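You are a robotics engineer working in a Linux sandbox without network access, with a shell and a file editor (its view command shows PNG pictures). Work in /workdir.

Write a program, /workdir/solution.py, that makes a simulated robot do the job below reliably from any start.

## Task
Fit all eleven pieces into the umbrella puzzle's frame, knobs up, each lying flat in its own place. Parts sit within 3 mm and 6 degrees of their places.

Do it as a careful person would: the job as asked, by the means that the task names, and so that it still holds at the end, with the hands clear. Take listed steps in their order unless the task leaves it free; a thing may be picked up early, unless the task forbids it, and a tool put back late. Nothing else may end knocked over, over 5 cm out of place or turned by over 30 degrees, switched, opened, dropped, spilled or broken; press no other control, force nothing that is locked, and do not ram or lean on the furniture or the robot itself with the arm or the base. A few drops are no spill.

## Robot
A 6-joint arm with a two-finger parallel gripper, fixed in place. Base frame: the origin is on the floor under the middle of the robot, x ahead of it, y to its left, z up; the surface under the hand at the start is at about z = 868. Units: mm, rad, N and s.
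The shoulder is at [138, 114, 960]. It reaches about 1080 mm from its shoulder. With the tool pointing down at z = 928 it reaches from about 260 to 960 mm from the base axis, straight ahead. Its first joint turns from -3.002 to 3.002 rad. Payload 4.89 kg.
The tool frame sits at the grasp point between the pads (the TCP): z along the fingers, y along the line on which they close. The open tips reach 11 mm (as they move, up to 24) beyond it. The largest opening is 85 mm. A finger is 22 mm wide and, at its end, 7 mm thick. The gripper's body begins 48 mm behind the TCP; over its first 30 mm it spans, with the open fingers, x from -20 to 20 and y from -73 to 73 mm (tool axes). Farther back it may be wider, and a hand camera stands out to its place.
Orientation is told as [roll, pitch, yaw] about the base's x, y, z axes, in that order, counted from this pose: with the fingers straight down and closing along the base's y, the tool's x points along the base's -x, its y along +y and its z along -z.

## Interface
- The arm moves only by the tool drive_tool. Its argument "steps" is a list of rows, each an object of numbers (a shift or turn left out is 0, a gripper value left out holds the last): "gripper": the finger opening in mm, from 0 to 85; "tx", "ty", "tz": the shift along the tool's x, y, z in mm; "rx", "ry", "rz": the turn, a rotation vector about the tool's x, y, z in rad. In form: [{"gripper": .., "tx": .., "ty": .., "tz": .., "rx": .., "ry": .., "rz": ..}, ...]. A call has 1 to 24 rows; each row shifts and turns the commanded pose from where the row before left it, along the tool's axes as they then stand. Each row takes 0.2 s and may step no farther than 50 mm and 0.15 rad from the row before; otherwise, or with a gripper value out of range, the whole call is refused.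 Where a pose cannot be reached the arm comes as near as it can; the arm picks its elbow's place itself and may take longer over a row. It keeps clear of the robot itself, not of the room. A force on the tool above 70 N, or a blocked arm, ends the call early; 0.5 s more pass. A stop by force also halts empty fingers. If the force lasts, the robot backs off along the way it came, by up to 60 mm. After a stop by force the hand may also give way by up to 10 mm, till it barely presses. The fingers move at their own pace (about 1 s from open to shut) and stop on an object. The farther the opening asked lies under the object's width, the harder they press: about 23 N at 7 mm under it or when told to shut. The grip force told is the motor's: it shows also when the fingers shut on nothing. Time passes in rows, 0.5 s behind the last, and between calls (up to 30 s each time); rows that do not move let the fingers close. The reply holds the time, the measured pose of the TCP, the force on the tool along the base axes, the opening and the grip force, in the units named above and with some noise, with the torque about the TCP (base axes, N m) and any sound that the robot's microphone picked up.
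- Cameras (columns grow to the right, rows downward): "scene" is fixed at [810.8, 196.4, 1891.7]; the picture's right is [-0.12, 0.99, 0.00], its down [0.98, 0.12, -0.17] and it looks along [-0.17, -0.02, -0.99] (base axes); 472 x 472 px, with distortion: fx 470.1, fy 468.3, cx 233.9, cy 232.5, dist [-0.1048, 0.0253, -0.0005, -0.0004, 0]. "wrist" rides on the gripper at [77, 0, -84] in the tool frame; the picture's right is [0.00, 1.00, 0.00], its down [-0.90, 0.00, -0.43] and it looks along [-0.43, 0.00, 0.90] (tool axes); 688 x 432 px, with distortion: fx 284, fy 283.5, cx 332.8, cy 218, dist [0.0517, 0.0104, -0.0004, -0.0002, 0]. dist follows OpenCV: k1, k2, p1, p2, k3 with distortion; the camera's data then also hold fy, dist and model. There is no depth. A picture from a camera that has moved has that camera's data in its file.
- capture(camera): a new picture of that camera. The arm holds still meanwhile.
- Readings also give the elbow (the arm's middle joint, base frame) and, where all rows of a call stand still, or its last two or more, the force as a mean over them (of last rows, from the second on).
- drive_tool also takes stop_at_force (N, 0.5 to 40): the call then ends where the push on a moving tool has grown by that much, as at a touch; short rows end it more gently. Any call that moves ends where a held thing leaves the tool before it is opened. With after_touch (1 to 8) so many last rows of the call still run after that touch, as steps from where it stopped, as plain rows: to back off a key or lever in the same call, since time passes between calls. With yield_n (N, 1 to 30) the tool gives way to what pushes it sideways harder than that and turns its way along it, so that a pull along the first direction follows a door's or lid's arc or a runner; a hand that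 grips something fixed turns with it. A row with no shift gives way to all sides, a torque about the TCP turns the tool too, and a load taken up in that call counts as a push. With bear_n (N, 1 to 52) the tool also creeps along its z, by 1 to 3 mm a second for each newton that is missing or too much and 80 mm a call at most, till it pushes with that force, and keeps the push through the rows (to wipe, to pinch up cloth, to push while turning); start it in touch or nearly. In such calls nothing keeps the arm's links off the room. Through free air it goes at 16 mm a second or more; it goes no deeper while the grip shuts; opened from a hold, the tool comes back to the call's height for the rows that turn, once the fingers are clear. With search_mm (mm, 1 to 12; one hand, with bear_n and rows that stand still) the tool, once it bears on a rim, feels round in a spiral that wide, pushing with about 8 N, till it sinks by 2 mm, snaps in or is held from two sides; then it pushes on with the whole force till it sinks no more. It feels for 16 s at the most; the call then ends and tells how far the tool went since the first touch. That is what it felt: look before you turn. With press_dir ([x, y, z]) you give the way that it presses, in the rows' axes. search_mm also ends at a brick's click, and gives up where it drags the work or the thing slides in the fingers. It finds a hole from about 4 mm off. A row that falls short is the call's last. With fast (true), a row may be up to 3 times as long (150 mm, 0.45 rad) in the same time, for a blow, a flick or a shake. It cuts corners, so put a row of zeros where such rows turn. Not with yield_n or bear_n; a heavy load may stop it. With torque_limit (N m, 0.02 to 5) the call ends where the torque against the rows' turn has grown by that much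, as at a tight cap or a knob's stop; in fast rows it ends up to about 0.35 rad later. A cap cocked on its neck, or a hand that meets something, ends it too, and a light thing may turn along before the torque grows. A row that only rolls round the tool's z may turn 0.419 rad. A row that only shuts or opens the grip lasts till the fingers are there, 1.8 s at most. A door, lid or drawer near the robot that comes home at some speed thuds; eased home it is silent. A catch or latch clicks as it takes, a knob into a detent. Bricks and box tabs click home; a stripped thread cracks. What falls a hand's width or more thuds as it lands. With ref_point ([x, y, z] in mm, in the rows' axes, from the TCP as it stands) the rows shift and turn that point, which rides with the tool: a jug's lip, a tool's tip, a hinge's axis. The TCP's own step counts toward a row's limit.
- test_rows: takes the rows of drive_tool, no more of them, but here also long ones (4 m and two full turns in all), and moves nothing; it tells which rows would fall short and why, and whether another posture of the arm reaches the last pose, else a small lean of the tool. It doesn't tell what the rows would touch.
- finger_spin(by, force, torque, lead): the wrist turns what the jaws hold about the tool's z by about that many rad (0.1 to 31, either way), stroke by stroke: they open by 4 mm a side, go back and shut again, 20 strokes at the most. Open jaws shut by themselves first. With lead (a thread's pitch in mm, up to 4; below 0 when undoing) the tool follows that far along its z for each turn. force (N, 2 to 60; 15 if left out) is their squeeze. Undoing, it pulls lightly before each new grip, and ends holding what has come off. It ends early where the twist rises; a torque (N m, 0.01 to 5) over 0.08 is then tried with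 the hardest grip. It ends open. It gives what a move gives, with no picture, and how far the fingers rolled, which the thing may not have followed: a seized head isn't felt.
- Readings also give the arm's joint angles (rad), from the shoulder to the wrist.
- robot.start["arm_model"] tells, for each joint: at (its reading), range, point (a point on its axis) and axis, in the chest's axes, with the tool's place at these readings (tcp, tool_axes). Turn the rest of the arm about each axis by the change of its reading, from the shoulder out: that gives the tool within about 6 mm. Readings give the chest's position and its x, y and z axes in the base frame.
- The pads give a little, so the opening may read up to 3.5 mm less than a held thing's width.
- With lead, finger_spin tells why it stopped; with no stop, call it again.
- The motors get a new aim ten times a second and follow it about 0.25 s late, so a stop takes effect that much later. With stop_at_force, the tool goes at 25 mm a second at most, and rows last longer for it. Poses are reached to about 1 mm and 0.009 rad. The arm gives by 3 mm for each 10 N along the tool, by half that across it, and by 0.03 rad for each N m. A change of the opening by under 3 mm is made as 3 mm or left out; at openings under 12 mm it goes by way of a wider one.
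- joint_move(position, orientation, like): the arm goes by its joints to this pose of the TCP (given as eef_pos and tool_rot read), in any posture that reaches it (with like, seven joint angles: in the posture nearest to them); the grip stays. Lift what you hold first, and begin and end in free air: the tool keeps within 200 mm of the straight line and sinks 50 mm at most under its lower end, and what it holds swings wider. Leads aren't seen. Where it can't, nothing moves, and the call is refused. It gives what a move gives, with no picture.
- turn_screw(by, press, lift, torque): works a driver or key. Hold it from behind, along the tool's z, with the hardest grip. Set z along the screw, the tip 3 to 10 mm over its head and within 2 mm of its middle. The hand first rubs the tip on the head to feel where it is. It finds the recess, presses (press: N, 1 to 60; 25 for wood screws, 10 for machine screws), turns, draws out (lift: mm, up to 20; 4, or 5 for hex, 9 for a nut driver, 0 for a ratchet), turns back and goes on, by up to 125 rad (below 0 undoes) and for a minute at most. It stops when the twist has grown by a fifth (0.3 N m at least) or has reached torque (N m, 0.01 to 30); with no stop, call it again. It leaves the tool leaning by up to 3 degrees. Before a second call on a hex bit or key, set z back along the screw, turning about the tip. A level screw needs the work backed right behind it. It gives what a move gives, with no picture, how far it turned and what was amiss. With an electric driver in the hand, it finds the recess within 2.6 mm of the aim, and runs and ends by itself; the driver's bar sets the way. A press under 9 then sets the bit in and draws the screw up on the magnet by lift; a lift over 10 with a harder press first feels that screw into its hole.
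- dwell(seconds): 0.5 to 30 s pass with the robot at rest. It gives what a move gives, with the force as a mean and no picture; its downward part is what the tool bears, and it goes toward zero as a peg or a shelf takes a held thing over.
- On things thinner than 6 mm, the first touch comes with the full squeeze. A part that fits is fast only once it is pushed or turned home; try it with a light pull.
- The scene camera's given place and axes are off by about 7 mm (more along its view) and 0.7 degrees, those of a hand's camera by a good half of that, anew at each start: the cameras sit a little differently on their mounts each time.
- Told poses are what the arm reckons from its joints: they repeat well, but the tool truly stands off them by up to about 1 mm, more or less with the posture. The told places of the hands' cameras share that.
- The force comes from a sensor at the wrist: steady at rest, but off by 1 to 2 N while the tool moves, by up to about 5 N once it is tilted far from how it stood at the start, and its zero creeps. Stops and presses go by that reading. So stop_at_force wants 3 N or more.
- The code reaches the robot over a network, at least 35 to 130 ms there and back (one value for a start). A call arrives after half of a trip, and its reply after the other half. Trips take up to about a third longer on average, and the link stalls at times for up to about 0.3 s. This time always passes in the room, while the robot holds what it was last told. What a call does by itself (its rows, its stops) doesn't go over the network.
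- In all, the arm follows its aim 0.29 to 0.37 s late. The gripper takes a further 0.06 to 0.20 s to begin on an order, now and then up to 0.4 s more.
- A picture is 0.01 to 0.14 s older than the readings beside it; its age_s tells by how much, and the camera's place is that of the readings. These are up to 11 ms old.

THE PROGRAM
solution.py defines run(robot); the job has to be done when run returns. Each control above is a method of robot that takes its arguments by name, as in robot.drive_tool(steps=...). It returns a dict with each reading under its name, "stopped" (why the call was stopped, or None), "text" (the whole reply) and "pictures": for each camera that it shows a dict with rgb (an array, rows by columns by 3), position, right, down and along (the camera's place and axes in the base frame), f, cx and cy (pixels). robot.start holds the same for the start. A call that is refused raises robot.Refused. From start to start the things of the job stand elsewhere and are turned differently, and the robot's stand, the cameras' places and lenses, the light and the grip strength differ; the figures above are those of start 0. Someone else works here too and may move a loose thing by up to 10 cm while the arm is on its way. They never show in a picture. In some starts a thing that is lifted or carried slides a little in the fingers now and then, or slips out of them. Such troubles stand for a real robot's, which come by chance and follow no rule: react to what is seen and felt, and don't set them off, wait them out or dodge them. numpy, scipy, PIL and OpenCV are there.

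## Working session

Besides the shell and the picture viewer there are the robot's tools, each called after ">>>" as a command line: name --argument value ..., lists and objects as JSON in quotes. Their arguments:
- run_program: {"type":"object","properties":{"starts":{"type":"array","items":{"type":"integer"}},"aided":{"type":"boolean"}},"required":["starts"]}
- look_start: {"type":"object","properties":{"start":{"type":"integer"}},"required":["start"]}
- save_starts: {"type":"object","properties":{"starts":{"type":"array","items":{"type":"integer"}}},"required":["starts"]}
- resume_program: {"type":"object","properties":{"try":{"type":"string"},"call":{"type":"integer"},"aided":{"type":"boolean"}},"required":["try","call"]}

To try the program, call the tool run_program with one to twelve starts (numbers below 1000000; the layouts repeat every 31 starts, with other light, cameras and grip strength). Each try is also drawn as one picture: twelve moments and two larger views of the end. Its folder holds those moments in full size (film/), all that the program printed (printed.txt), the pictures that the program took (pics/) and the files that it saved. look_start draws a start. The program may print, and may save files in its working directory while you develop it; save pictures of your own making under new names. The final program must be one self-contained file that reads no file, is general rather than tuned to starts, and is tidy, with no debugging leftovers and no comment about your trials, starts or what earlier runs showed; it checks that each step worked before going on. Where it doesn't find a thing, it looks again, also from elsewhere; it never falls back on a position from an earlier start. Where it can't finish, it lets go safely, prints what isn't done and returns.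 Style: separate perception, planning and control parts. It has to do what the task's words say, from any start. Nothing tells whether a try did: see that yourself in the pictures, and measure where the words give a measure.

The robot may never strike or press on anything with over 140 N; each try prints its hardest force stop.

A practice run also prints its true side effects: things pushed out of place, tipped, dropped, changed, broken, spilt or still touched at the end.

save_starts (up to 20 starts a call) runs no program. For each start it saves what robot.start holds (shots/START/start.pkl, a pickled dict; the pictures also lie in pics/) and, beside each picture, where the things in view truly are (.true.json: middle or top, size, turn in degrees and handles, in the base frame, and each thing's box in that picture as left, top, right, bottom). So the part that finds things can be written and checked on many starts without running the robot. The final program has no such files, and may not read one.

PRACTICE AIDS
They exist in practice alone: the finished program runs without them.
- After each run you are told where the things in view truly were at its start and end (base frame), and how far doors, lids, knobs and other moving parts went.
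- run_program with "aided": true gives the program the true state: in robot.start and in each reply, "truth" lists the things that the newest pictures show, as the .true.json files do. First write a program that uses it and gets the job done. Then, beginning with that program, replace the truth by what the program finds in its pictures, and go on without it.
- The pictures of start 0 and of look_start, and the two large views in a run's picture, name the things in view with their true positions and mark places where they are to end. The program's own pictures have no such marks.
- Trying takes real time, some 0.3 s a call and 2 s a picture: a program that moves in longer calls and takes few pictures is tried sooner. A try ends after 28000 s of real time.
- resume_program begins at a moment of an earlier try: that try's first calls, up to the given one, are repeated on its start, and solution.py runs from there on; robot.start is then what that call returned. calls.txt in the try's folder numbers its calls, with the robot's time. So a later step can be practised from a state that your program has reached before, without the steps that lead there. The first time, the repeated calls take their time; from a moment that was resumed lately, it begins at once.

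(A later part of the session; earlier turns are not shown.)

>>> run_program --starts '[2077,2026,2092,2030,2070,2062,22,2090,2071,2032,2029,2020]' --aided true

```text
start 2077: the program ran to its end; ended at 111 s after 49 calls; force stops 0; side effects: none; picture: runs/024_start2077/film.png
truly, at the start (base frame, mm): puzzle frame middle [786.0, 214.0, 875.0], turned -88.0 degrees; canopy piece middle [792.0, 5.0, 880.0], turned 123.0 degrees; canopy piece middle [890.0, 434.0, 880.0], turned 176.0 degrees; canopy piece middle [623.0, 137.0, 880.0], turned -72.0 degrees; canopy piece middle [595.0, 438.0, 880.0], turned 79.0 degrees; canopy piece middle [745.0, 387.0, 880.0], turned -99.0 degrees; handle piece middle [944.0, 92.0, 880.0], turned -24.0 degrees; cloud piece middle [621.0, 349.0, 880.0], turned 62.0 degrees; cloud piece middle [584.0, -106.0, 880.0], turned -124.0 degrees; large raindrop piece middle [700.0, 9.0, 880.0], turned 51.0 degrees; medium raindrop piece middle [704.0, 463.0, 880.0], turned -59.0 degrees; small raindrop piece middle [871.0, -44.0, 880.0], turned -180.0 degrees
truly, at the end (base frame, mm): puzzle frame middle [786.0, 214.0, 875.0], turned -88.0 degrees; canopy piece middle [829.0, 293.0, 889.0], turned -88.0 degrees; canopy piece middle [890.0, 434.0, 880.0], turned 176.0 degrees; canopy piece middle [623.0, 137.0, 880.0], turned -72.0 degrees; canopy piece middle [595.0, 438.0, 880.0], turned 79.0 degrees; canopy piece middle [745.0, 387.0, 880.0], turned -99.0 degrees; handle piece middle [944.0, 92.0, 880.0], turned -24.0 degrees; cloud piece middle [621.0, 349.0, 880.0], turned 62.0 degrees; cloud piece middle [584.0, -106.0, 880.0], turned -124.0 degrees; large raindrop piece middle [700.0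, 9.0, 880.0], turned 51.0 degrees; medium raindrop piece middle [704.0, 463.0, 880.0], turned -59.0 degrees; first bench drawer middle [706.0, 212.0, 695.0], slid to 0.0 (shut 0.0, open 360.0)
truly, parts that move: first bench drawer slides from 0 (shut) to 360 (open) mm: 0 at the start, 0 to 0 on the way, 0 at the end; second bench drawer slides from 0 (shut) to 360 (open) mm: 0 at the start, 0 to 0 on the way, 0 at the end
 "solution.py", line 1735, in do
    worked = piece in self.seated or self.attempt(piece)
                                     ~~~~~~~~~~~~^^^^^^^
  File "solution.py", line 1708, in attempt
    self.fit_in(piece)
    ~~~~~~~~~~~^^^^^^^
  File "solution.py", line 1688, in fit_in
    self.check_seat(piece, self.pinned(self.look_twice((self.frame @ piece.seat)[:3, 3], 175)))
    ~~~~~~~~~~~~~~~^^^^^^^^^^^^^^^^^^^^^^^^^^^^^^^^^^^^^^^^^^^^^^^^^^^^^^^^^^^^^^^^^^^^^^^^^^^^
  File "solution.py", line 1547, in check_seat
    self.note(piece, seat, views)
    ~~~~~~~~~^^^^^^^^^^^^^^^^^^^^
  File "solution.py", line 1781, in g
    r=f(*a,**k)
  File "solution.py", line 1524, in note
    fit = fit_piece(views, piece, self.frame @ levelled(local, 0), (2, 2), IN_PLACE, knobs)
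                                                        ^^^^^
NameError: name 'local' is not defined. Did you mean: 'locals'?

start 2026: the program ran to its end; ended at 110 s after 53 calls; force stops 0; side effects: none; picture: runs/024_start2026/film.png
truly, at the start (base frame, mm): puzzle frame middle [872.0, 94.0, 875.0], turned -85.0 degrees; canopy piece middle [684.0, -264.0, 880.0], turned -107.0 degrees; canopy piece middle [774.0, 302.0, 880.0], turned -14.0 degrees; canopy piece middle [707.0, -23.0, 880.0], turned 159.0 degrees; canopy piece middle [686.0, 304.0, 880.0], turned 18.0 degrees; canopy piece middle [1049.0, 149.0, 880.0], turned -104.0 degrees; handle piece middle [851.0, -121.0, 880.0], turned -10.0 degrees; cloud piece middle [708.0, 183.0, 880.0], turned -162.0 degrees; cloud piece middle [965.0, -148.0, 880.0], turned 120.0 degrees; large raindrop piece middle [724.0, -99.0, 880.0], turned 110.0 degrees; medium raindrop piece middle [1003.0, 263.0, 880.0], turned 39.0 degrees; small raindrop piece middle [644.0, -99.0, 880.0], turned 159.0 degrees
truly, at the end (base frame, mm): puzzle frame middle [872.0, 94.0, 875.0], turned -85.0 degrees; canopy piece middle [910.0, 175.0, 889.0], turned -85.0 degrees; canopy piece middle [774.0, 302.0, 880.0], turned -14.0 degrees; canopy piece middle [707.0, -23.0, 880.0], turned 159.0 degrees; canopy piece middle [686.0, 304.0, 880.0], turned 18.0 degrees; canopy piece middle [1049.0, 149.0, 880.0], turned -104.0 degrees; handle piece middle [851.0, -121.0, 880.0], turned -10.0 degrees; cloud piece middle [708.0, 183.0, 880.0], turned -162.0 degrees; cloud piece middle [965.0, -148.0, 880.0], turned 120.0 degrees; large raindrop piece middle [724.0, -99.0, 880.0], turned 110.0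 degrees; medium raindrop piece middle [1003.0, 263.0, 880.0], turned 39.0 degrees; small raindrop piece middle [644.0, -99.0, 880.0], turned 159.0 degrees
 "solution.py", line 1735, in do
    worked = piece in self.seated or self.attempt(piece)
                                     ~~~~~~~~~~~~^^^^^^^
  File "solution.py", line 1708, in attempt
    self.fit_in(piece)
    ~~~~~~~~~~~^^^^^^^
  File "solution.py", line 1688, in fit_in
    self.check_seat(piece, self.pinned(self.look_twice((self.frame @ piece.seat)[:3, 3], 175)))
    ~~~~~~~~~~~~~~~^^^^^^^^^^^^^^^^^^^^^^^^^^^^^^^^^^^^^^^^^^^^^^^^^^^^^^^^^^^^^^^^^^^^^^^^^^^^
  File "solution.py", line 1547, in check_seat
    self.note(piece, seat, views)
    ~~~~~~~~~^^^^^^^^^^^^^^^^^^^^
  File "solution.py", line 1781, in g
    r=f(*a,**k)
  File "solution.py", line 1524, in note
    fit = fit_piece(views, piece, self.frame @ levelled(local, 0), (2, 2), IN_PLACE, knobs)
                                                        ^^^^^
NameError: name 'local' is not defined. Did you mean: 'locals'?

start 2092: the program ran to its end; ended at 108 s after 51 calls; force stops 0; side effects: none; picture: runs/024_start2092/film.png
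truly, at the start (base frame, mm): puzzle frame middle [856.0, 93.0, 875.0], turned 171.0 degrees; canopy piece middle [820.0, -100.0, 880.0], turned 13.0 degrees; canopy piece middle [900.0, 310.0, 880.0], turned 143.0 degrees; canopy piece middle [575.0, 55.0, 880.0], turned -106.0 degrees; canopy piece middle [636.0, 325.0, 880.0], turned -102.0 degrees; canopy piece middle [793.0, 310.0, 880.0], turned 102.0 degrees; handle piece middle [929.0, -130.0, 880.0], turned 57.0 degrees; cloud piece middle [597.0, 173.0, 880.0], turned -103.0 degrees; cloud piece middle [744.0, -195.0, 880.0], turned -123.0 degrees; large raindrop piece middle [660.0, 63.0, 880.0], turned -69.0 degrees; medium raindrop piece middle [672.0, 229.0, 880.0], turned -28.0 degrees; small raindrop piece middle [661.0, -46.0, 880.0], turned -172.0 degrees; open cardboard box middle [817.0, -472.0, 988.0], turned -87.0 degrees
truly, at the end (base frame, mm): puzzle frame middle [856.0, 93.0, 875.0], turned 171.0 degrees; canopy piece middle [926.0, 36.0, 889.0], turned 171.0 degrees; canopy piece middle [900.0, 310.0, 880.0], turned 143.0 degrees; canopy piece middle [575.0, 55.0, 880.0], turned -106.0 degrees; canopy piece middle [636.0, 325.0, 880.0], turned -102.0 degrees; canopy piece middle [793.0, 310.0, 880.0], turned 102.0 degrees; handle piece middle [929.0, -130.0, 880.0], turned 57.0 degrees; cloud piece middle [597.0, 173.0, 880.0], turned -103.0 degrees; cloud piece middle [744.0, -195.0, 880.0], turned -123.0 degrees; medium raindrop piece middle [672.0, 229.0, 880.0], turned -28.0 degrees
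 "solution.py", line 1735, in do
    worked = piece in self.seated or self.attempt(piece)
                                     ~~~~~~~~~~~~^^^^^^^
  File "solution.py", line 1708, in attempt
    self.fit_in(piece)
    ~~~~~~~~~~~^^^^^^^
  File "solution.py", line 1688, in fit_in
    self.check_seat(piece, self.pinned(self.look_twice((self.frame @ piece.seat)[:3, 3], 175)))
    ~~~~~~~~~~~~~~~^^^^^^^^^^^^^^^^^^^^^^^^^^^^^^^^^^^^^^^^^^^^^^^^^^^^^^^^^^^^^^^^^^^^^^^^^^^^
  File "solution.py", line 1547, in check_seat
    self.note(piece, seat, views)
    ~~~~~~~~~^^^^^^^^^^^^^^^^^^^^
  File "solution.py", line 1781, in g
    r=f(*a,**k)
  File "solution.py", line 1524, in note
    fit = fit_piece(views, piece, self.frame @ levelled(local, 0), (2, 2), IN_PLACE, knobs)
                                                        ^^^^^
NameError: name 'local' is not defined. Did you mean: 'locals'?

start 2030: the program ran to its end; ended at 106 s after 49 calls; force stops 0; side effects: none; picture: runs/024_start2030/film.png
truly, at the start (base frame, mm): puzzle frame middle [856.0, 93.0, 875.0], turned 171.0 degrees; canopy piece middle [820.0, -100.0, 880.0], turned 13.0 degrees; canopy piece middle [900.0, 310.0, 880.0], turned 143.0 degrees; canopy piece middle [575.0, 55.0, 880.0], turned -106.0 degrees; canopy piece middle [636.0, 325.0, 880.0], turned -102.0 degrees; canopy piece middle [793.0, 310.0, 880.0], turned 102.0 degrees; handle piece middle [929.0, -130.0, 880.0], turned 57.0 degrees; cloud piece middle [597.0, 173.0, 880.0], turned -103.0 degrees; cloud piece middle [744.0, -195.0, 880.0], turned -123.0 degrees; large raindrop piece middle [660.0, 63.0, 880.0], turned -69.0 degrees; medium raindrop piece middle [672.0, 229.0, 880.0], turned -28.0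 degrees; small raindrop piece middle [661.0, -46.0, 880.0], turned -172.0 degrees; open cardboard box middle [817.0, -472.0, 988.0], turned -87.0 degrees
truly, at the end (base frame, mm): puzzle frame middle [856.0, 93.0, 875.0], turned 171.0 degrees; canopy piece middle [926.0, 36.0, 889.0], turned 171.0 degrees; canopy piece middle [900.0, 310.0, 880.0], turned 143.0 degrees; canopy piece middle [575.0, 55.0, 880.0], turned -106.0 degrees; canopy piece middle [636.0, 325.0, 880.0], turned -102.0 degrees; canopy piece middle [793.0, 310.0, 880.0], turned 102.0 degrees; handle piece middle [929.0, -130.0, 880.0], turned 57.0 degrees; cloud piece middle [597.0, 173.0, 880.0], turned -103.0 degrees; cloud piece middle [744.0, -195.0, 880.0], turned -123.0 degrees; large raindrop piece middle [660.0, 63.0, 880.0], turned -69.0 degrees; medium raindrop piece middle [672.0, 229.0, 880.0], turned -28.0 degrees; small raindrop piece middle [661.0, -46.0, 880.0], turned -172.0 degrees; first bench drawer middle [706.0, 62.0, 695.0], slid to 0.0 (shut 0.0, open 360.0)
truly, parts that move: first bench drawer slides from 0 (shut) to 360 (open) mm: 0 at the start, 0 to 0 on the way, 0 at the end
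 "solution.py", line 1735, in do
    worked = piece in self.seated or self.attempt(piece)
                                     ~~~~~~~~~~~~^^^^^^^
  File "solution.py", line 1708, in attempt
    self.fit_in(piece)
    ~~~~~~~~~~~^^^^^^^
  File "solution.py", line 1688, in fit_in
    self.check_seat(piece, self.pinned(self.look_twice((self.frame @ piece.seat)[:3, 3], 175)))
    ~~~~~~~~~~~~~~~^^^^^^^^^^^^^^^^^^^^^^^^^^^^^^^^^^^^^^^^^^^^^^^^^^^^^^^^^^^^^^^^^^^^^^^^^^^^
  File "solution.py", line 1547, in check_seat
    self.note(piece, seat, views)
    ~~~~~~~~~^^^^^^^^^^^^^^^^^^^^
  File "solution.py", line 1781, in g
    r=f(*a,**k)
  File "solution.py", line 1524, in note
    fit = fit_piece(views, piece, self.frame @ levelled(local, 0), (2, 2), IN_PLACE, knobs)
                                                        ^^^^^
NameError: name 'local' is not defined. Did you mean: 'locals'?

start 2070: the program ran to its end; ended at 110 s after 55 calls; force stops 0; side effects: none; picture: runs/024_start2070/film.png
truly, at the start (base frame, mm): puzzle frame middle [853.0, 62.0, 875.0], turned -179.0 degrees; canopy piece middle [516.0, 22.0, 880.0], turned 93.0 degrees; canopy piece middle [545.0, 279.0, 880.0], turned -165.0 degrees; canopy piece middle [652.0, -24.0, 880.0], turned -82.0 degrees; canopy piece middle [669.0, 61.0, 880.0], turned 81.0 degrees; canopy piece middle [733.0, 240.0, 880.0], turned 14.0 degrees; handle piece middle [926.0, -142.0, 880.0], turned 125.0 degrees; cloud piece middle [630.0, 239.0, 880.0], turned 122.0 degrees; cloud piece middle [503.0, -172.0, 880.0], turned 140.0 degrees; large raindrop piece middle [591.0, -258.0, 880.0], turned 26.0 degrees; medium raindrop piece middle [943.0, 290.0, 880.0], turned -81.0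 degrees; small raindrop piece middle [667.0, -149.0, 880.0], turned 156.0 degrees; open cardboard box middle [767.0, -522.0, 988.0], turned -87.0 degrees
truly, at the end (base frame, mm): puzzle frame middle [853.0, 62.0, 875.0], turned -179.0 degrees; canopy piece middle [931.0, 18.0, 889.0], turned -179.0 degrees; canopy piece middle [545.0, 279.0, 880.0], turned -165.0 degrees; canopy piece middle [669.0, 61.0, 880.0], turned 81.0 degrees; canopy piece middle [733.0, 240.0, 880.0], turned 14.0 degrees; handle piece middle [926.0, -142.0, 880.0], turned 125.0 degrees; cloud piece middle [630.0, 239.0, 880.0], turned 122.0 degrees; cloud piece middle [503.0, -172.0, 880.0], turned 140.0 degrees; large raindrop piece middle [591.0, -258.0, 880.0], turned 26.0 degrees; medium raindrop piece middle [943.0, 290.0, 880.0], turned -81.0 degrees
 "solution.py", line 1735, in do
    worked = piece in self.seated or self.attempt(piece)
                                     ~~~~~~~~~~~~^^^^^^^
  File "solution.py", line 1708, in attempt
    self.fit_in(piece)
    ~~~~~~~~~~~^^^^^^^
  File "solution.py", line 1688, in fit_in
    self.check_seat(piece, self.pinned(self.look_twice((self.frame @ piece.seat)[:3, 3], 175)))
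    ~~~~~~~~~~~~~~~^^^^^^^^^^^^^^^^^^^^^^^^^^^^^^^^^^^^^^^^^^^^^^^^^^^^^^^^^^^^^^^^^^^^^^^^^^^^
  File "solution.py", line 1547, in check_seat
    self.note(piece, seat, views)
    ~~~~~~~~~^^^^^^^^^^^^^^^^^^^^
  File "solution.py", line 1781, in g
    r=f(*a,**k)
  File "solution.py", line 1524, in note
    fit = fit_piece(views, piece, self.frame @ levelled(local, 0), (2, 2), IN_PLACE, knobs)
                                                        ^^^^^
NameError: name 'local' is not defined. Did you mean: 'locals'?

start 2062: the program ran to its end; ended at 116 s after 60 calls; force stops 0; side effects: none; picture: runs/024_start2062/film.png
truly, at the start (base frame, mm): puzzle frame middle [666.0, 38.0, 875.0], turned -43.0 degrees; canopy piece middle [715.0, -166.0, 880.0], turned -121.0 degrees; canopy piece middle [469.0, 77.0, 880.0], turned -62.0 degrees; canopy piece middle [533.0, -122.0, 880.0], turned 89.0 degrees; canopy piece middle [397.0, 33.0, 880.0], turned -154.0 degrees; canopy piece middle [530.0, 204.0, 880.0], turned 26.0 degrees; handle piece middle [874.0, 103.0, 880.0], turned -167.0 degrees; cloud piece middle [454.0, -51.0, 880.0], turned 37.0 degrees; cloud piece middle [840.0, -80.0, 880.0], turned 79.0 degrees; large raindrop piece middle [611.0, -201.0, 880.0], turned 36.0 degrees; medium raindrop piece middle [328.0, 75.0, 880.0], turned -140.0 degrees; small raindrop piece middle [709.0, -290.0, 880.0], turned -29.0 degrees
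truly, at the end (base frame, mm): puzzle frame middle [666.0, 38.0, 875.0], turned -43.0 degrees; canopy piece middle [715.0, -166.0, 880.0], turned -121.0 degrees; canopy piece middle [469.0, 77.0, 880.0], turned -62.0 degrees; canopy piece middle [533.0, -122.0, 880.0], turned 89.0 degrees; canopy piece middle [397.0, 33.0, 880.0], turned -154.0 degrees; canopy piece middle [707.0, 62.0, 889.0], turned -43.0 degrees; handle piece middle [874.0, 103.0, 880.0], turned -167.0 degrees; cloud piece middle [454.0, -51.0, 880.0], turned 37.0 degrees; cloud piece middle [840.0, -80.0, 880.0], turned 79.0 degrees; large raindrop piece middle [611.0, -201.0, 880.0], turned 36.0 degrees; medium raindrop piece middle [328.0, 75.0, 880.0], turned -140.0 degrees; small raindrop piece middle [709.0, -290.0, 880.0], turned -29.0 degrees; open cardboard box middle [1053.0, -322.0, 988.0], turned -42.0 degrees
 "solution.py", line 1735, in do
    worked = piece in self.seated or self.attempt(piece)
                                     ~~~~~~~~~~~~^^^^^^^
  File "solution.py", line 1708, in attempt
    self.fit_in(piece)
    ~~~~~~~~~~~^^^^^^^
  File "solution.py", line 1688, in fit_in
    self.check_seat(piece, self.pinned(self.look_twice((self.frame @ piece.seat)[:3, 3], 175)))
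    ~~~~~~~~~~~~~~~^^^^^^^^^^^^^^^^^^^^^^^^^^^^^^^^^^^^^^^^^^^^^^^^^^^^^^^^^^^^^^^^^^^^^^^^^^^^
  File "solution.py", line 1547, in check_seat
    self.note(piece, seat, views)
    ~~~~~~~~~^^^^^^^^^^^^^^^^^^^^
  File "solution.py", line 1781, in g
    r=f(*a,**k)
  File "solution.py", line 1524, in note
    fit = fit_piece(views, piece, self.frame @ levelled(local, 0), (2, 2), IN_PLACE, knobs)
                                                        ^^^^^
NameError: name 'local' is not defined. Did you mean: 'locals'?

start 22: the program ran to its end; ended at 112 s after 54 calls; force stops 0; side effects: none; picture: runs/024_start22/film.png
truly, at the start (base frame, mm): puzzle frame middle [885.0, 125.0, 875.0], turned -90.0 degrees; canopy piece middle [1059.0, -41.0, 880.0], turned -84.0 degrees; canopy piece middle [1048.0, 221.0, 880.0], turned 148.0 degrees; canopy piece middle [729.0, 107.0, 880.0], turned 83.0 degrees; canopy piece middle [669.0, 371.0, 880.0], turned 1.0 degrees; canopy piece middle [877.0, 314.0, 880.0], turned 46.0 degrees; handle piece middle [928.0, -50.0, 880.0], turned -97.0 degrees; cloud piece middle [702.0, 233.0, 880.0], turned 89.0 degrees; cloud piece middle [699.0, -138.0, 880.0], turned -175.0 degrees; large raindrop piece middle [715.0, 31.0, 880.0], turned 9.0 degrees; medium raindrop piece middle [740.0, 360.0, 880.0], turned 156.0 degrees; small raindrop piece middle [879.0, -159.0, 880.0], turned 72.0 degrees
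truly, at the end (base frame, mm): puzzle frame middle [885.0, 125.0, 875.0], turned -90.0 degrees; canopy piece middle [930.0, 203.0, 889.0], turned -90.0 degrees; canopy piece middle [1048.0, 221.0, 880.0], turned 148.0 degrees; canopy piece middle [729.0, 107.0, 880.0], turned 83.0 degrees; canopy piece middle [669.0, 371.0, 880.0], turned 1.0 degrees; canopy piece middle [877.0, 314.0, 880.0], turned 46.0 degrees; handle piece middle [928.0, -50.0, 880.0], turned -97.0 degrees; cloud piece middle [702.0, 233.0, 880.0], turned 89.0 degrees; cloud piece middle [699.0, -138.0, 880.0], turned -175.0 degrees; large raindrop piece middle [715.0, 31.0, 880.0], turned 9.0 degrees; medium raindrop piece middle [740.0, 360.0, 880.0], turned 156.0 degrees; small raindrop piece middle [879.0, -159.0, 880.0], turned 72.0 degrees; first bench drawer middle [806.0, 112.0, 695.0], slid to 0.0 (shut 0.0, open 360.0)
truly, parts that move: first bench drawer slides from 0 (shut) to 360 (open) mm: 0 at the start, 0 to 0 on the way, 0 at the end
 "solution.py", line 1735, in do
    worked = piece in self.seated or self.attempt(piece)
                                     ~~~~~~~~~~~~^^^^^^^
  File "solution.py", line 1708, in attempt
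    self.fit_in(piece)
    ~~~~~~~~~~~^^^^^^^
  File "solution.py", line 1688, in fit_in
    self.check_seat(piece, self.pinned(self.look_twice((self.frame @ piece.seat)[:3, 3], 175)))
    ~~~~~~~~~~~~~~~^^^^^^^^^^^^^^^^^^^^^^^^^^^^^^^^^^^^^^^^^^^^^^^^^^^^^^^^^^^^^^^^^^^^^^^^^^^^
  File "solution.py", line 1547, in check_seat
    self.note(piece, seat, views)
    ~~~~~~~~~^^^^^^^^^^^^^^^^^^^^
  File "solution.py", line 1781, in g
    r=f(*a,**k)
  File "solution.py", line 1524, in note
    fit = fit_piece(views, piece, self.frame @ levelled(local, 0), (2, 2), IN_PLACE, knobs)
                                                        ^^^^^
NameError: name 'local' is not defined. Did you mean: 'locals'?

start 2090: the program ran to its end; ended at 105 s after 50 calls; force stops 0; side effects: none; picture: runs/024_start2090/film.png
truly, at the start (base frame, mm): puzzle frame middle [771.0, 114.0, 875.0], turned -95.0 degrees; canopy piece middle [736.0, -163.0, 880.0], turned -60.0 degrees; canopy piece middle [611.0, 305.0, 880.0], turned -44.0 degrees; canopy piece middle [617.0, 114.0, 880.0], turned -44.0 degrees; canopy piece middle [707.0, 371.0, 880.0], turned -90.0 degrees; canopy piece middle [939.0, 184.0, 880.0], turned 158.0 degrees; handle piece middle [832.0, -82.0, 880.0], turned -6.0 degrees; cloud piece middle [775.0, 307.0, 880.0], turned 1.0 degrees; cloud piece middle [925.0, -102.0, 880.0], turned -150.0 degrees; large raindrop piece middle [612.0, -54.0, 880.0], turned -41.0 degrees; medium raindrop piece middle [929.0, 326.0, 880.0], turned -70.0 degrees; small raindrop piece middle [951.0, 90.0, 880.0], turned 91.0 degrees
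truly, at the end (base frame, mm): puzzle frame middle [771.0, 114.0, 875.0], turned -95.0 degrees; canopy piece middle [823.0, 188.0, 889.0], turned -95.0 degrees; canopy piece middle [611.0, 305.0, 880.0], turned -44.0 degrees; canopy piece middle [617.0, 114.0, 880.0], turned -44.0 degrees; canopy piece middle [939.0, 184.0, 880.0], turned 158.0 degrees; handle piece middle [832.0, -82.0, 880.0], turned -6.0 degrees; cloud piece middle [775.0, 307.0, 880.0], turned 1.0 degrees; cloud piece middle [925.0, -102.0, 880.0], turned -150.0 degrees; large raindrop piece middle [612.0, -54.0, 880.0], turned -41.0 degrees; medium raindrop piece middle [929.0, 326.0, 880.0], turned -70.0 degrees; small raindrop piece middle [951.0, 90.0, 880.0], turned 91.0 degrees
 "solution.py", line 1735, in do
    worked = piece in self.seated or self.attempt(piece)
                                     ~~~~~~~~~~~~^^^^^^^
  File "solution.py", line 1708, in attempt
    self.fit_in(piece)
    ~~~~~~~~~~~^^^^^^^
  File "solution.py", line 1688, in fit_in
    self.check_seat(piece, self.pinned(self.look_twice((self.frame @ piece.seat)[:3, 3], 175)))
    ~~~~~~~~~~~~~~~^^^^^^^^^^^^^^^^^^^^^^^^^^^^^^^^^^^^^^^^^^^^^^^^^^^^^^^^^^^^^^^^^^^^^^^^^^^^
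  File "solution.py", line 1547, in check_seat
    self.note(piece, seat, views)
    ~~~~~~~~~^^^^^^^^^^^^^^^^^^^^
  File "solution.py", line 1781, in g
    r=f(*a,**k)
  File "solution.py", line 1524, in note
    fit = fit_piece(views, piece, self.frame @ levelled(local, 0), (2, 2), IN_PLACE, knobs)
                                                        ^^^^^
NameError: name 'local' is not defined. Did you mean: 'locals'?

start 2071: the program ran to its end; ended at 115 s after 51 calls; force stops 0; side effects: none; picture: runs/024_start2071/film.png
truly, at the start (base frame, mm): puzzle frame middle [770.0, 73.0, 875.0], turned -89.0 degrees; canopy piece middle [824.0, -132.0, 880.0], turned 166.0 degrees; canopy piece middle [874.0, 263.0, 880.0], turned 150.0 degrees; canopy piece middle [621.0, 185.0, 880.0], turned -84.0 degrees; canopy piece middle [616.0, 329.0, 880.0], turned -168.0 degrees; canopy piece middle [941.0, 158.0, 880.0], turned -130.0 degrees; handle piece middle [1017.0, -103.0, 880.0], turned -173.0 degrees; cloud piece middle [742.0, 333.0, 880.0], turned -171.0 degrees; cloud piece middle [644.0, -115.0, 880.0], turned 31.0 degrees; large raindrop piece middle [616.0, 100.0, 880.0], turned -42.0 degrees; medium raindrop piece middle [666.0, 247.0, 880.0], turned -103.0 degrees; small raindrop piece middle [718.0, -144.0, 880.0], turned -116.0 degrees
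truly, at the end (base frame, mm): puzzle frame middle [770.0, 73.0, 875.0], turned -89.0 degrees; canopy piece middle [813.0, 151.0, 889.0], turned -89.0 degrees; canopy piece middle [874.0, 263.0, 880.0], turned 150.0 degrees; canopy piece middle [621.0, 185.0, 880.0], turned -84.0 degrees; canopy piece middle [616.0, 329.0, 880.0], turned -168.0 degrees; canopy piece middle [941.0, 158.0, 880.0], turned -130.0 degrees; handle piece middle [1017.0, -103.0, 880.0], turned -173.0 degrees; cloud piece middle [742.0, 333.0, 880.0], turned -171.0 degrees; large raindrop piece middle [616.0, 100.0, 880.0], turned -42.0 degrees; medium raindrop piece middle [666.0, 247.0, 880.0], turned -103.0 degrees
 "solution.py", line 1735, in do
    worked = piece in self.seated or self.attempt(piece)
                                     ~~~~~~~~~~~~^^^^^^^
  File "solution.py", line 1708, in attempt
    self.fit_in(piece)
    ~~~~~~~~~~~^^^^^^^
  File "solution.py", line 1688, in fit_in
    self.check_seat(piece, self.pinned(self.look_twice((self.frame @ piece.seat)[:3, 3], 175)))
    ~~~~~~~~~~~~~~~^^^^^^^^^^^^^^^^^^^^^^^^^^^^^^^^^^^^^^^^^^^^^^^^^^^^^^^^^^^^^^^^^^^^^^^^^^^^
  File "solution.py", line 1547, in check_seat
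    self.note(piece, seat, views)
    ~~~~~~~~~^^^^^^^^^^^^^^^^^^^^
  File "solution.py", line 1781, in g
    r=f(*a,**k)
  File "solution.py", line 1524, in note
    fit = fit_piece(views, piece, self.frame @ levelled(local, 0), (2, 2), IN_PLACE, knobs)
                                                        ^^^^^
NameError: name 'local' is not defined. Did you mean: 'locals'?

start 2032: the program ran to its end; ended at 102 s after 48 calls; force stops 0; side effects: none; picture: runs/024_start2032/film.png
truly, at the start (base frame, mm): puzzle frame middle [874.0, 53.0, 875.0], turned 177.0 degrees; canopy piece middle [548.0, -80.0, 880.0], turned -39.0 degrees; canopy piece middle [838.0, 209.0, 880.0], turned -176.0 degrees; canopy piece middle [554.0, 7.0, 880.0], turned 94.0 degrees; canopy piece middle [633.0, 78.0, 880.0], turned 33.0 degrees; canopy piece middle [706.0, 239.0, 880.0], turned 130.0 degrees; handle piece middle [749.0, -192.0, 880.0], turned 145.0 degrees; cloud piece middle [646.0, -56.0, 880.0], turned 4.0 degrees; cloud piece middle [642.0, -164.0, 880.0], turned -24.0 degrees; large raindrop piece middle [548.0, -230.0, 880.0], turned 85.0 degrees; medium raindrop piece middle [579.0, 251.0, 880.0], turned -102.0 degrees; small raindrop piece middle [885.0, -106.0, 880.0], turned 10.0 degrees
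truly, at the end (base frame, mm): puzzle frame middle [874.0, 53.0, 875.0], turned 177.0 degrees; canopy piece middle [949.0, 4.0, 889.0], turned 177.0 degrees; canopy piece middle [838.0, 209.0, 880.0], turned -176.0 degrees; canopy piece middle [554.0, 7.0, 880.0], turned 94.0 degrees; canopy piece middle [633.0, 78.0, 880.0], turned 33.0 degrees; canopy piece middle [706.0, 239.0, 880.0], turned 130.0 degrees; handle piece middle [749.0, -192.0, 880.0], turned 145.0 degrees; cloud piece middle [646.0, -56.0, 880.0], turned 4.0 degrees; cloud piece middle [642.0, -164.0, 880.0], turned -24.0 degrees; large raindrop piece middle [548.0, -230.0, 880.0], turned 85.0 degrees; medium raindrop piece middle [579.0, 251.0, 880.0], turned -102.0 degrees; small raindrop piece middle [885.0, -106.0, 880.0], turned 10.0 degrees
 "solution.py", line 1735, in do
    worked = piece in self.seated or self.attempt(piece)
                                     ~~~~~~~~~~~~^^^^^^^
  File "solution.py", line 1708, in attempt
    self.fit_in(piece)
    ~~~~~~~~~~~^^^^^^^
  File "solution.py", line 1688, in fit_in
    self.check_seat(piece, self.pinned(self.look_twice((self.frame @ piece.seat)[:3, 3], 175)))
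    ~~~~~~~~~~~~~~~^^^^^^^^^^^^^^^^^^^^^^^^^^^^^^^^^^^^^^^^^^^^^^^^^^^^^^^^^^^^^^^^^^^^^^^^^^^^
  File "solution.py", line 1547, in check_seat
    self.note(piece, seat, views)
    ~~~~~~~~~^^^^^^^^^^^^^^^^^^^^
  File "solution.py", line 1781, in g
    r=f(*a,**k)
  File "solution.py", line 1524, in note
    fit = fit_piece(views, piece, self.frame @ levelled(local, 0), (2, 2), IN_PLACE, knobs)
                                                        ^^^^^
NameError: name 'local' is not defined. Did you mean: 'locals'?

start 2029: the program ran to its end; ended at 107 s after 52 calls; force stops 0; side effects: none; picture: runs/024_start2029/film.png
truly, at the start (base frame, mm): puzzle frame middle [907.0, 44.0, 875.0], turned -105.0 degrees; canopy piece middle [805.0, -192.0, 880.0], turned -89.0 degrees; canopy piece middle [960.0, 240.0, 880.0], turned 86.0 degrees; canopy piece middle [601.0, 59.0, 880.0], turned 9.0 degrees; canopy piece middle [619.0, 276.0, 880.0], turned -167.0 degrees; canopy piece middle [781.0, 250.0, 880.0], turned -9.0 degrees; handle piece middle [977.0, -217.0, 880.0], turned 161.0 degrees; cloud piece middle [696.0, 239.0, 880.0], turned -164.0 degrees; cloud piece middle [671.0, -148.0, 880.0], turned 42.0 degrees; large raindrop piece middle [684.0, -59.0, 880.0], turned -9.0 degrees; medium raindrop piece middle [711.0, 94.0, 880.0], turned 69.0 degrees; small raindrop piece middle [638.0, -233.0, 880.0], turned 74.0 degrees
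truly, at the end (base frame, mm): puzzle frame middle [907.0, 44.0, 875.0], turned -105.0 degrees; canopy piece middle [971.0, 107.0, 889.0], turned -105.0 degrees; canopy piece middle [960.0, 240.0, 880.0], turned 86.0 degrees; canopy piece middle [619.0, 276.0, 880.0], turned -167.0 degrees; canopy piece middle [781.0, 250.0, 880.0], turned -9.0 degrees; handle piece middle [977.0, -217.0, 880.0], turned 161.0 degrees; cloud piece middle [696.0, 239.0, 880.0], turned -164.0 degrees; cloud piece middle [671.0, -148.0, 880.0], turned 42.0 degrees; large raindrop piece middle [684.0, -59.0, 880.0], turned -9.0 degrees; small raindrop piece middle [638.0, -233.0, 880.0], turned 74.0 degrees; first bench drawer middle [756.0, 12.0, 695.0], slid to 0.0 (shut 0.0, open 360.0)
truly, parts that move: first bench drawer slides from 0 (shut) to 360 (open) mm: 0 at the start, 0 to 0 on the way, 0 at the end; second bench drawer slides from 0 (shut) to 360 (open) mm: 0 at the start, 0 to 0 on the way, 0 at the end
 "solution.py", line 1735, in do
    worked = piece in self.seated or self.attempt(piece)
                                     ~~~~~~~~~~~~^^^^^^^
  File "solution.py", line 1708, in attempt
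    self.fit_in(piece)
    ~~~~~~~~~~~^^^^^^^
  File "solution.py", line 1688, in fit_in
    self.check_seat(piece, self.pinned(self.look_twice((self.frame @ piece.seat)[:3, 3], 175)))
    ~~~~~~~~~~~~~~~^^^^^^^^^^^^^^^^^^^^^^^^^^^^^^^^^^^^^^^^^^^^^^^^^^^^^^^^^^^^^^^^^^^^^^^^^^^^
  File "solution.py", line 1547, in check_seat
    self.note(piece, seat, views)
    ~~~~~~~~~^^^^^^^^^^^^^^^^^^^^
  File "solution.py", line 1781, in g
    r=f(*a,**k)
  File "solution.py", line 1524, in note
    fit = fit_piece(views, piece, self.frame @ levelled(local, 0), (2, 2), IN_PLACE, knobs)
                                                        ^^^^^
NameError: name 'local' is not defined. Did you mean: 'locals'?

start 2020: the program ran to its end; ended at 104 s after 52 calls; force stops 0; side effects: none; picture: runs/024_start2020/film.png
truly, at the start (base frame, mm): puzzle frame middle [748.0, 29.0, 875.0], turned -2.0 degrees; canopy piece middle [660.0, -186.0, 880.0], turned 161.0 degrees; canopy piece middle [539.0, 79.0, 880.0], turned 152.0 degrees; canopy piece middle [640.0, 196.0, 880.0], turned -176.0 degrees; canopy piece middle [515.0, 221.0, 880.0], turned -152.0 degrees; canopy piece middle [833.0, 206.0, 880.0], turned -108.0 degrees; handle piece middle [837.0, -207.0, 880.0], turned 60.0 degrees; cloud piece middle [537.0, -30.0, 880.0], turned -36.0 degrees; cloud piece middle [541.0, -132.0, 880.0], turned 61.0 degrees; large raindrop piece middle [629.0, -307.0, 880.0], turned 123.0 degrees; medium raindrop piece middle [746.0, 204.0, 880.0], turned -4.0 degrees; small raindrop piece middle [744.0, -227.0, 880.0], turned -105.0 degrees
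truly, at the end (base frame, mm): puzzle frame middle [748.0, 29.0, 875.0], turned -2.0 degrees; canopy piece middle [660.0, -186.0, 880.0], turned 161.0 degrees; canopy piece middle [539.0, 79.0, 880.0], turned 152.0 degrees; canopy piece middle [640.0, 196.0, 880.0], turned -176.0 degrees; canopy piece middle [764.0, 74.0, 889.0], turned -2.0 degrees; handle piece middle [837.0, -207.0, 880.0], turned 60.0 degrees; cloud piece middle [537.0, -30.0, 880.0], turned -36.0 degrees; cloud piece middle [541.0, -132.0, 880.0], turned 61.0 degrees; large raindrop piece middle [629.0, -307.0, 880.0], turned 123.0 degrees; medium raindrop piece middle [746.0, 204.0, 880.0], turned -4.0 degrees; small raindrop piece middle [744.0, -227.0, 880.0], turned -105.0 degrees
 "solution.py", line 1735, in do
    worked = piece in self.seated or self.attempt(piece)
                                     ~~~~~~~~~~~~^^^^^^^
  File "solution.py", line 1708, in attempt
    self.fit_in(piece)
    ~~~~~~~~~~~^^^^^^^
  File "solution.py", line 1688, in fit_in
    self.check_seat(piece, self.pinned(self.look_twice((self.frame @ piece.seat)[:3, 3], 175)))
    ~~~~~~~~~~~~~~~^^^^^^^^^^^^^^^^^^^^^^^^^^^^^^^^^^^^^^^^^^^^^^^^^^^^^^^^^^^^^^^^^^^^^^^^^^^^
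  File "solution.py", line 1547, in check_seat
    self.note(piece, seat, views)
    ~~~~~~~~~^^^^^^^^^^^^^^^^^^^^
  File "solution.py", line 1781, in g
    r=f(*a,**k)
  File "solution.py", line 1524, in note
    fit = fit_piece(views, piece, self.frame @ levelled(local, 0), (2, 2), IN_PLACE, knobs)
                                                        ^^^^^
NameError: name 'local' is not defined. Did you mean: 'locals'?
```

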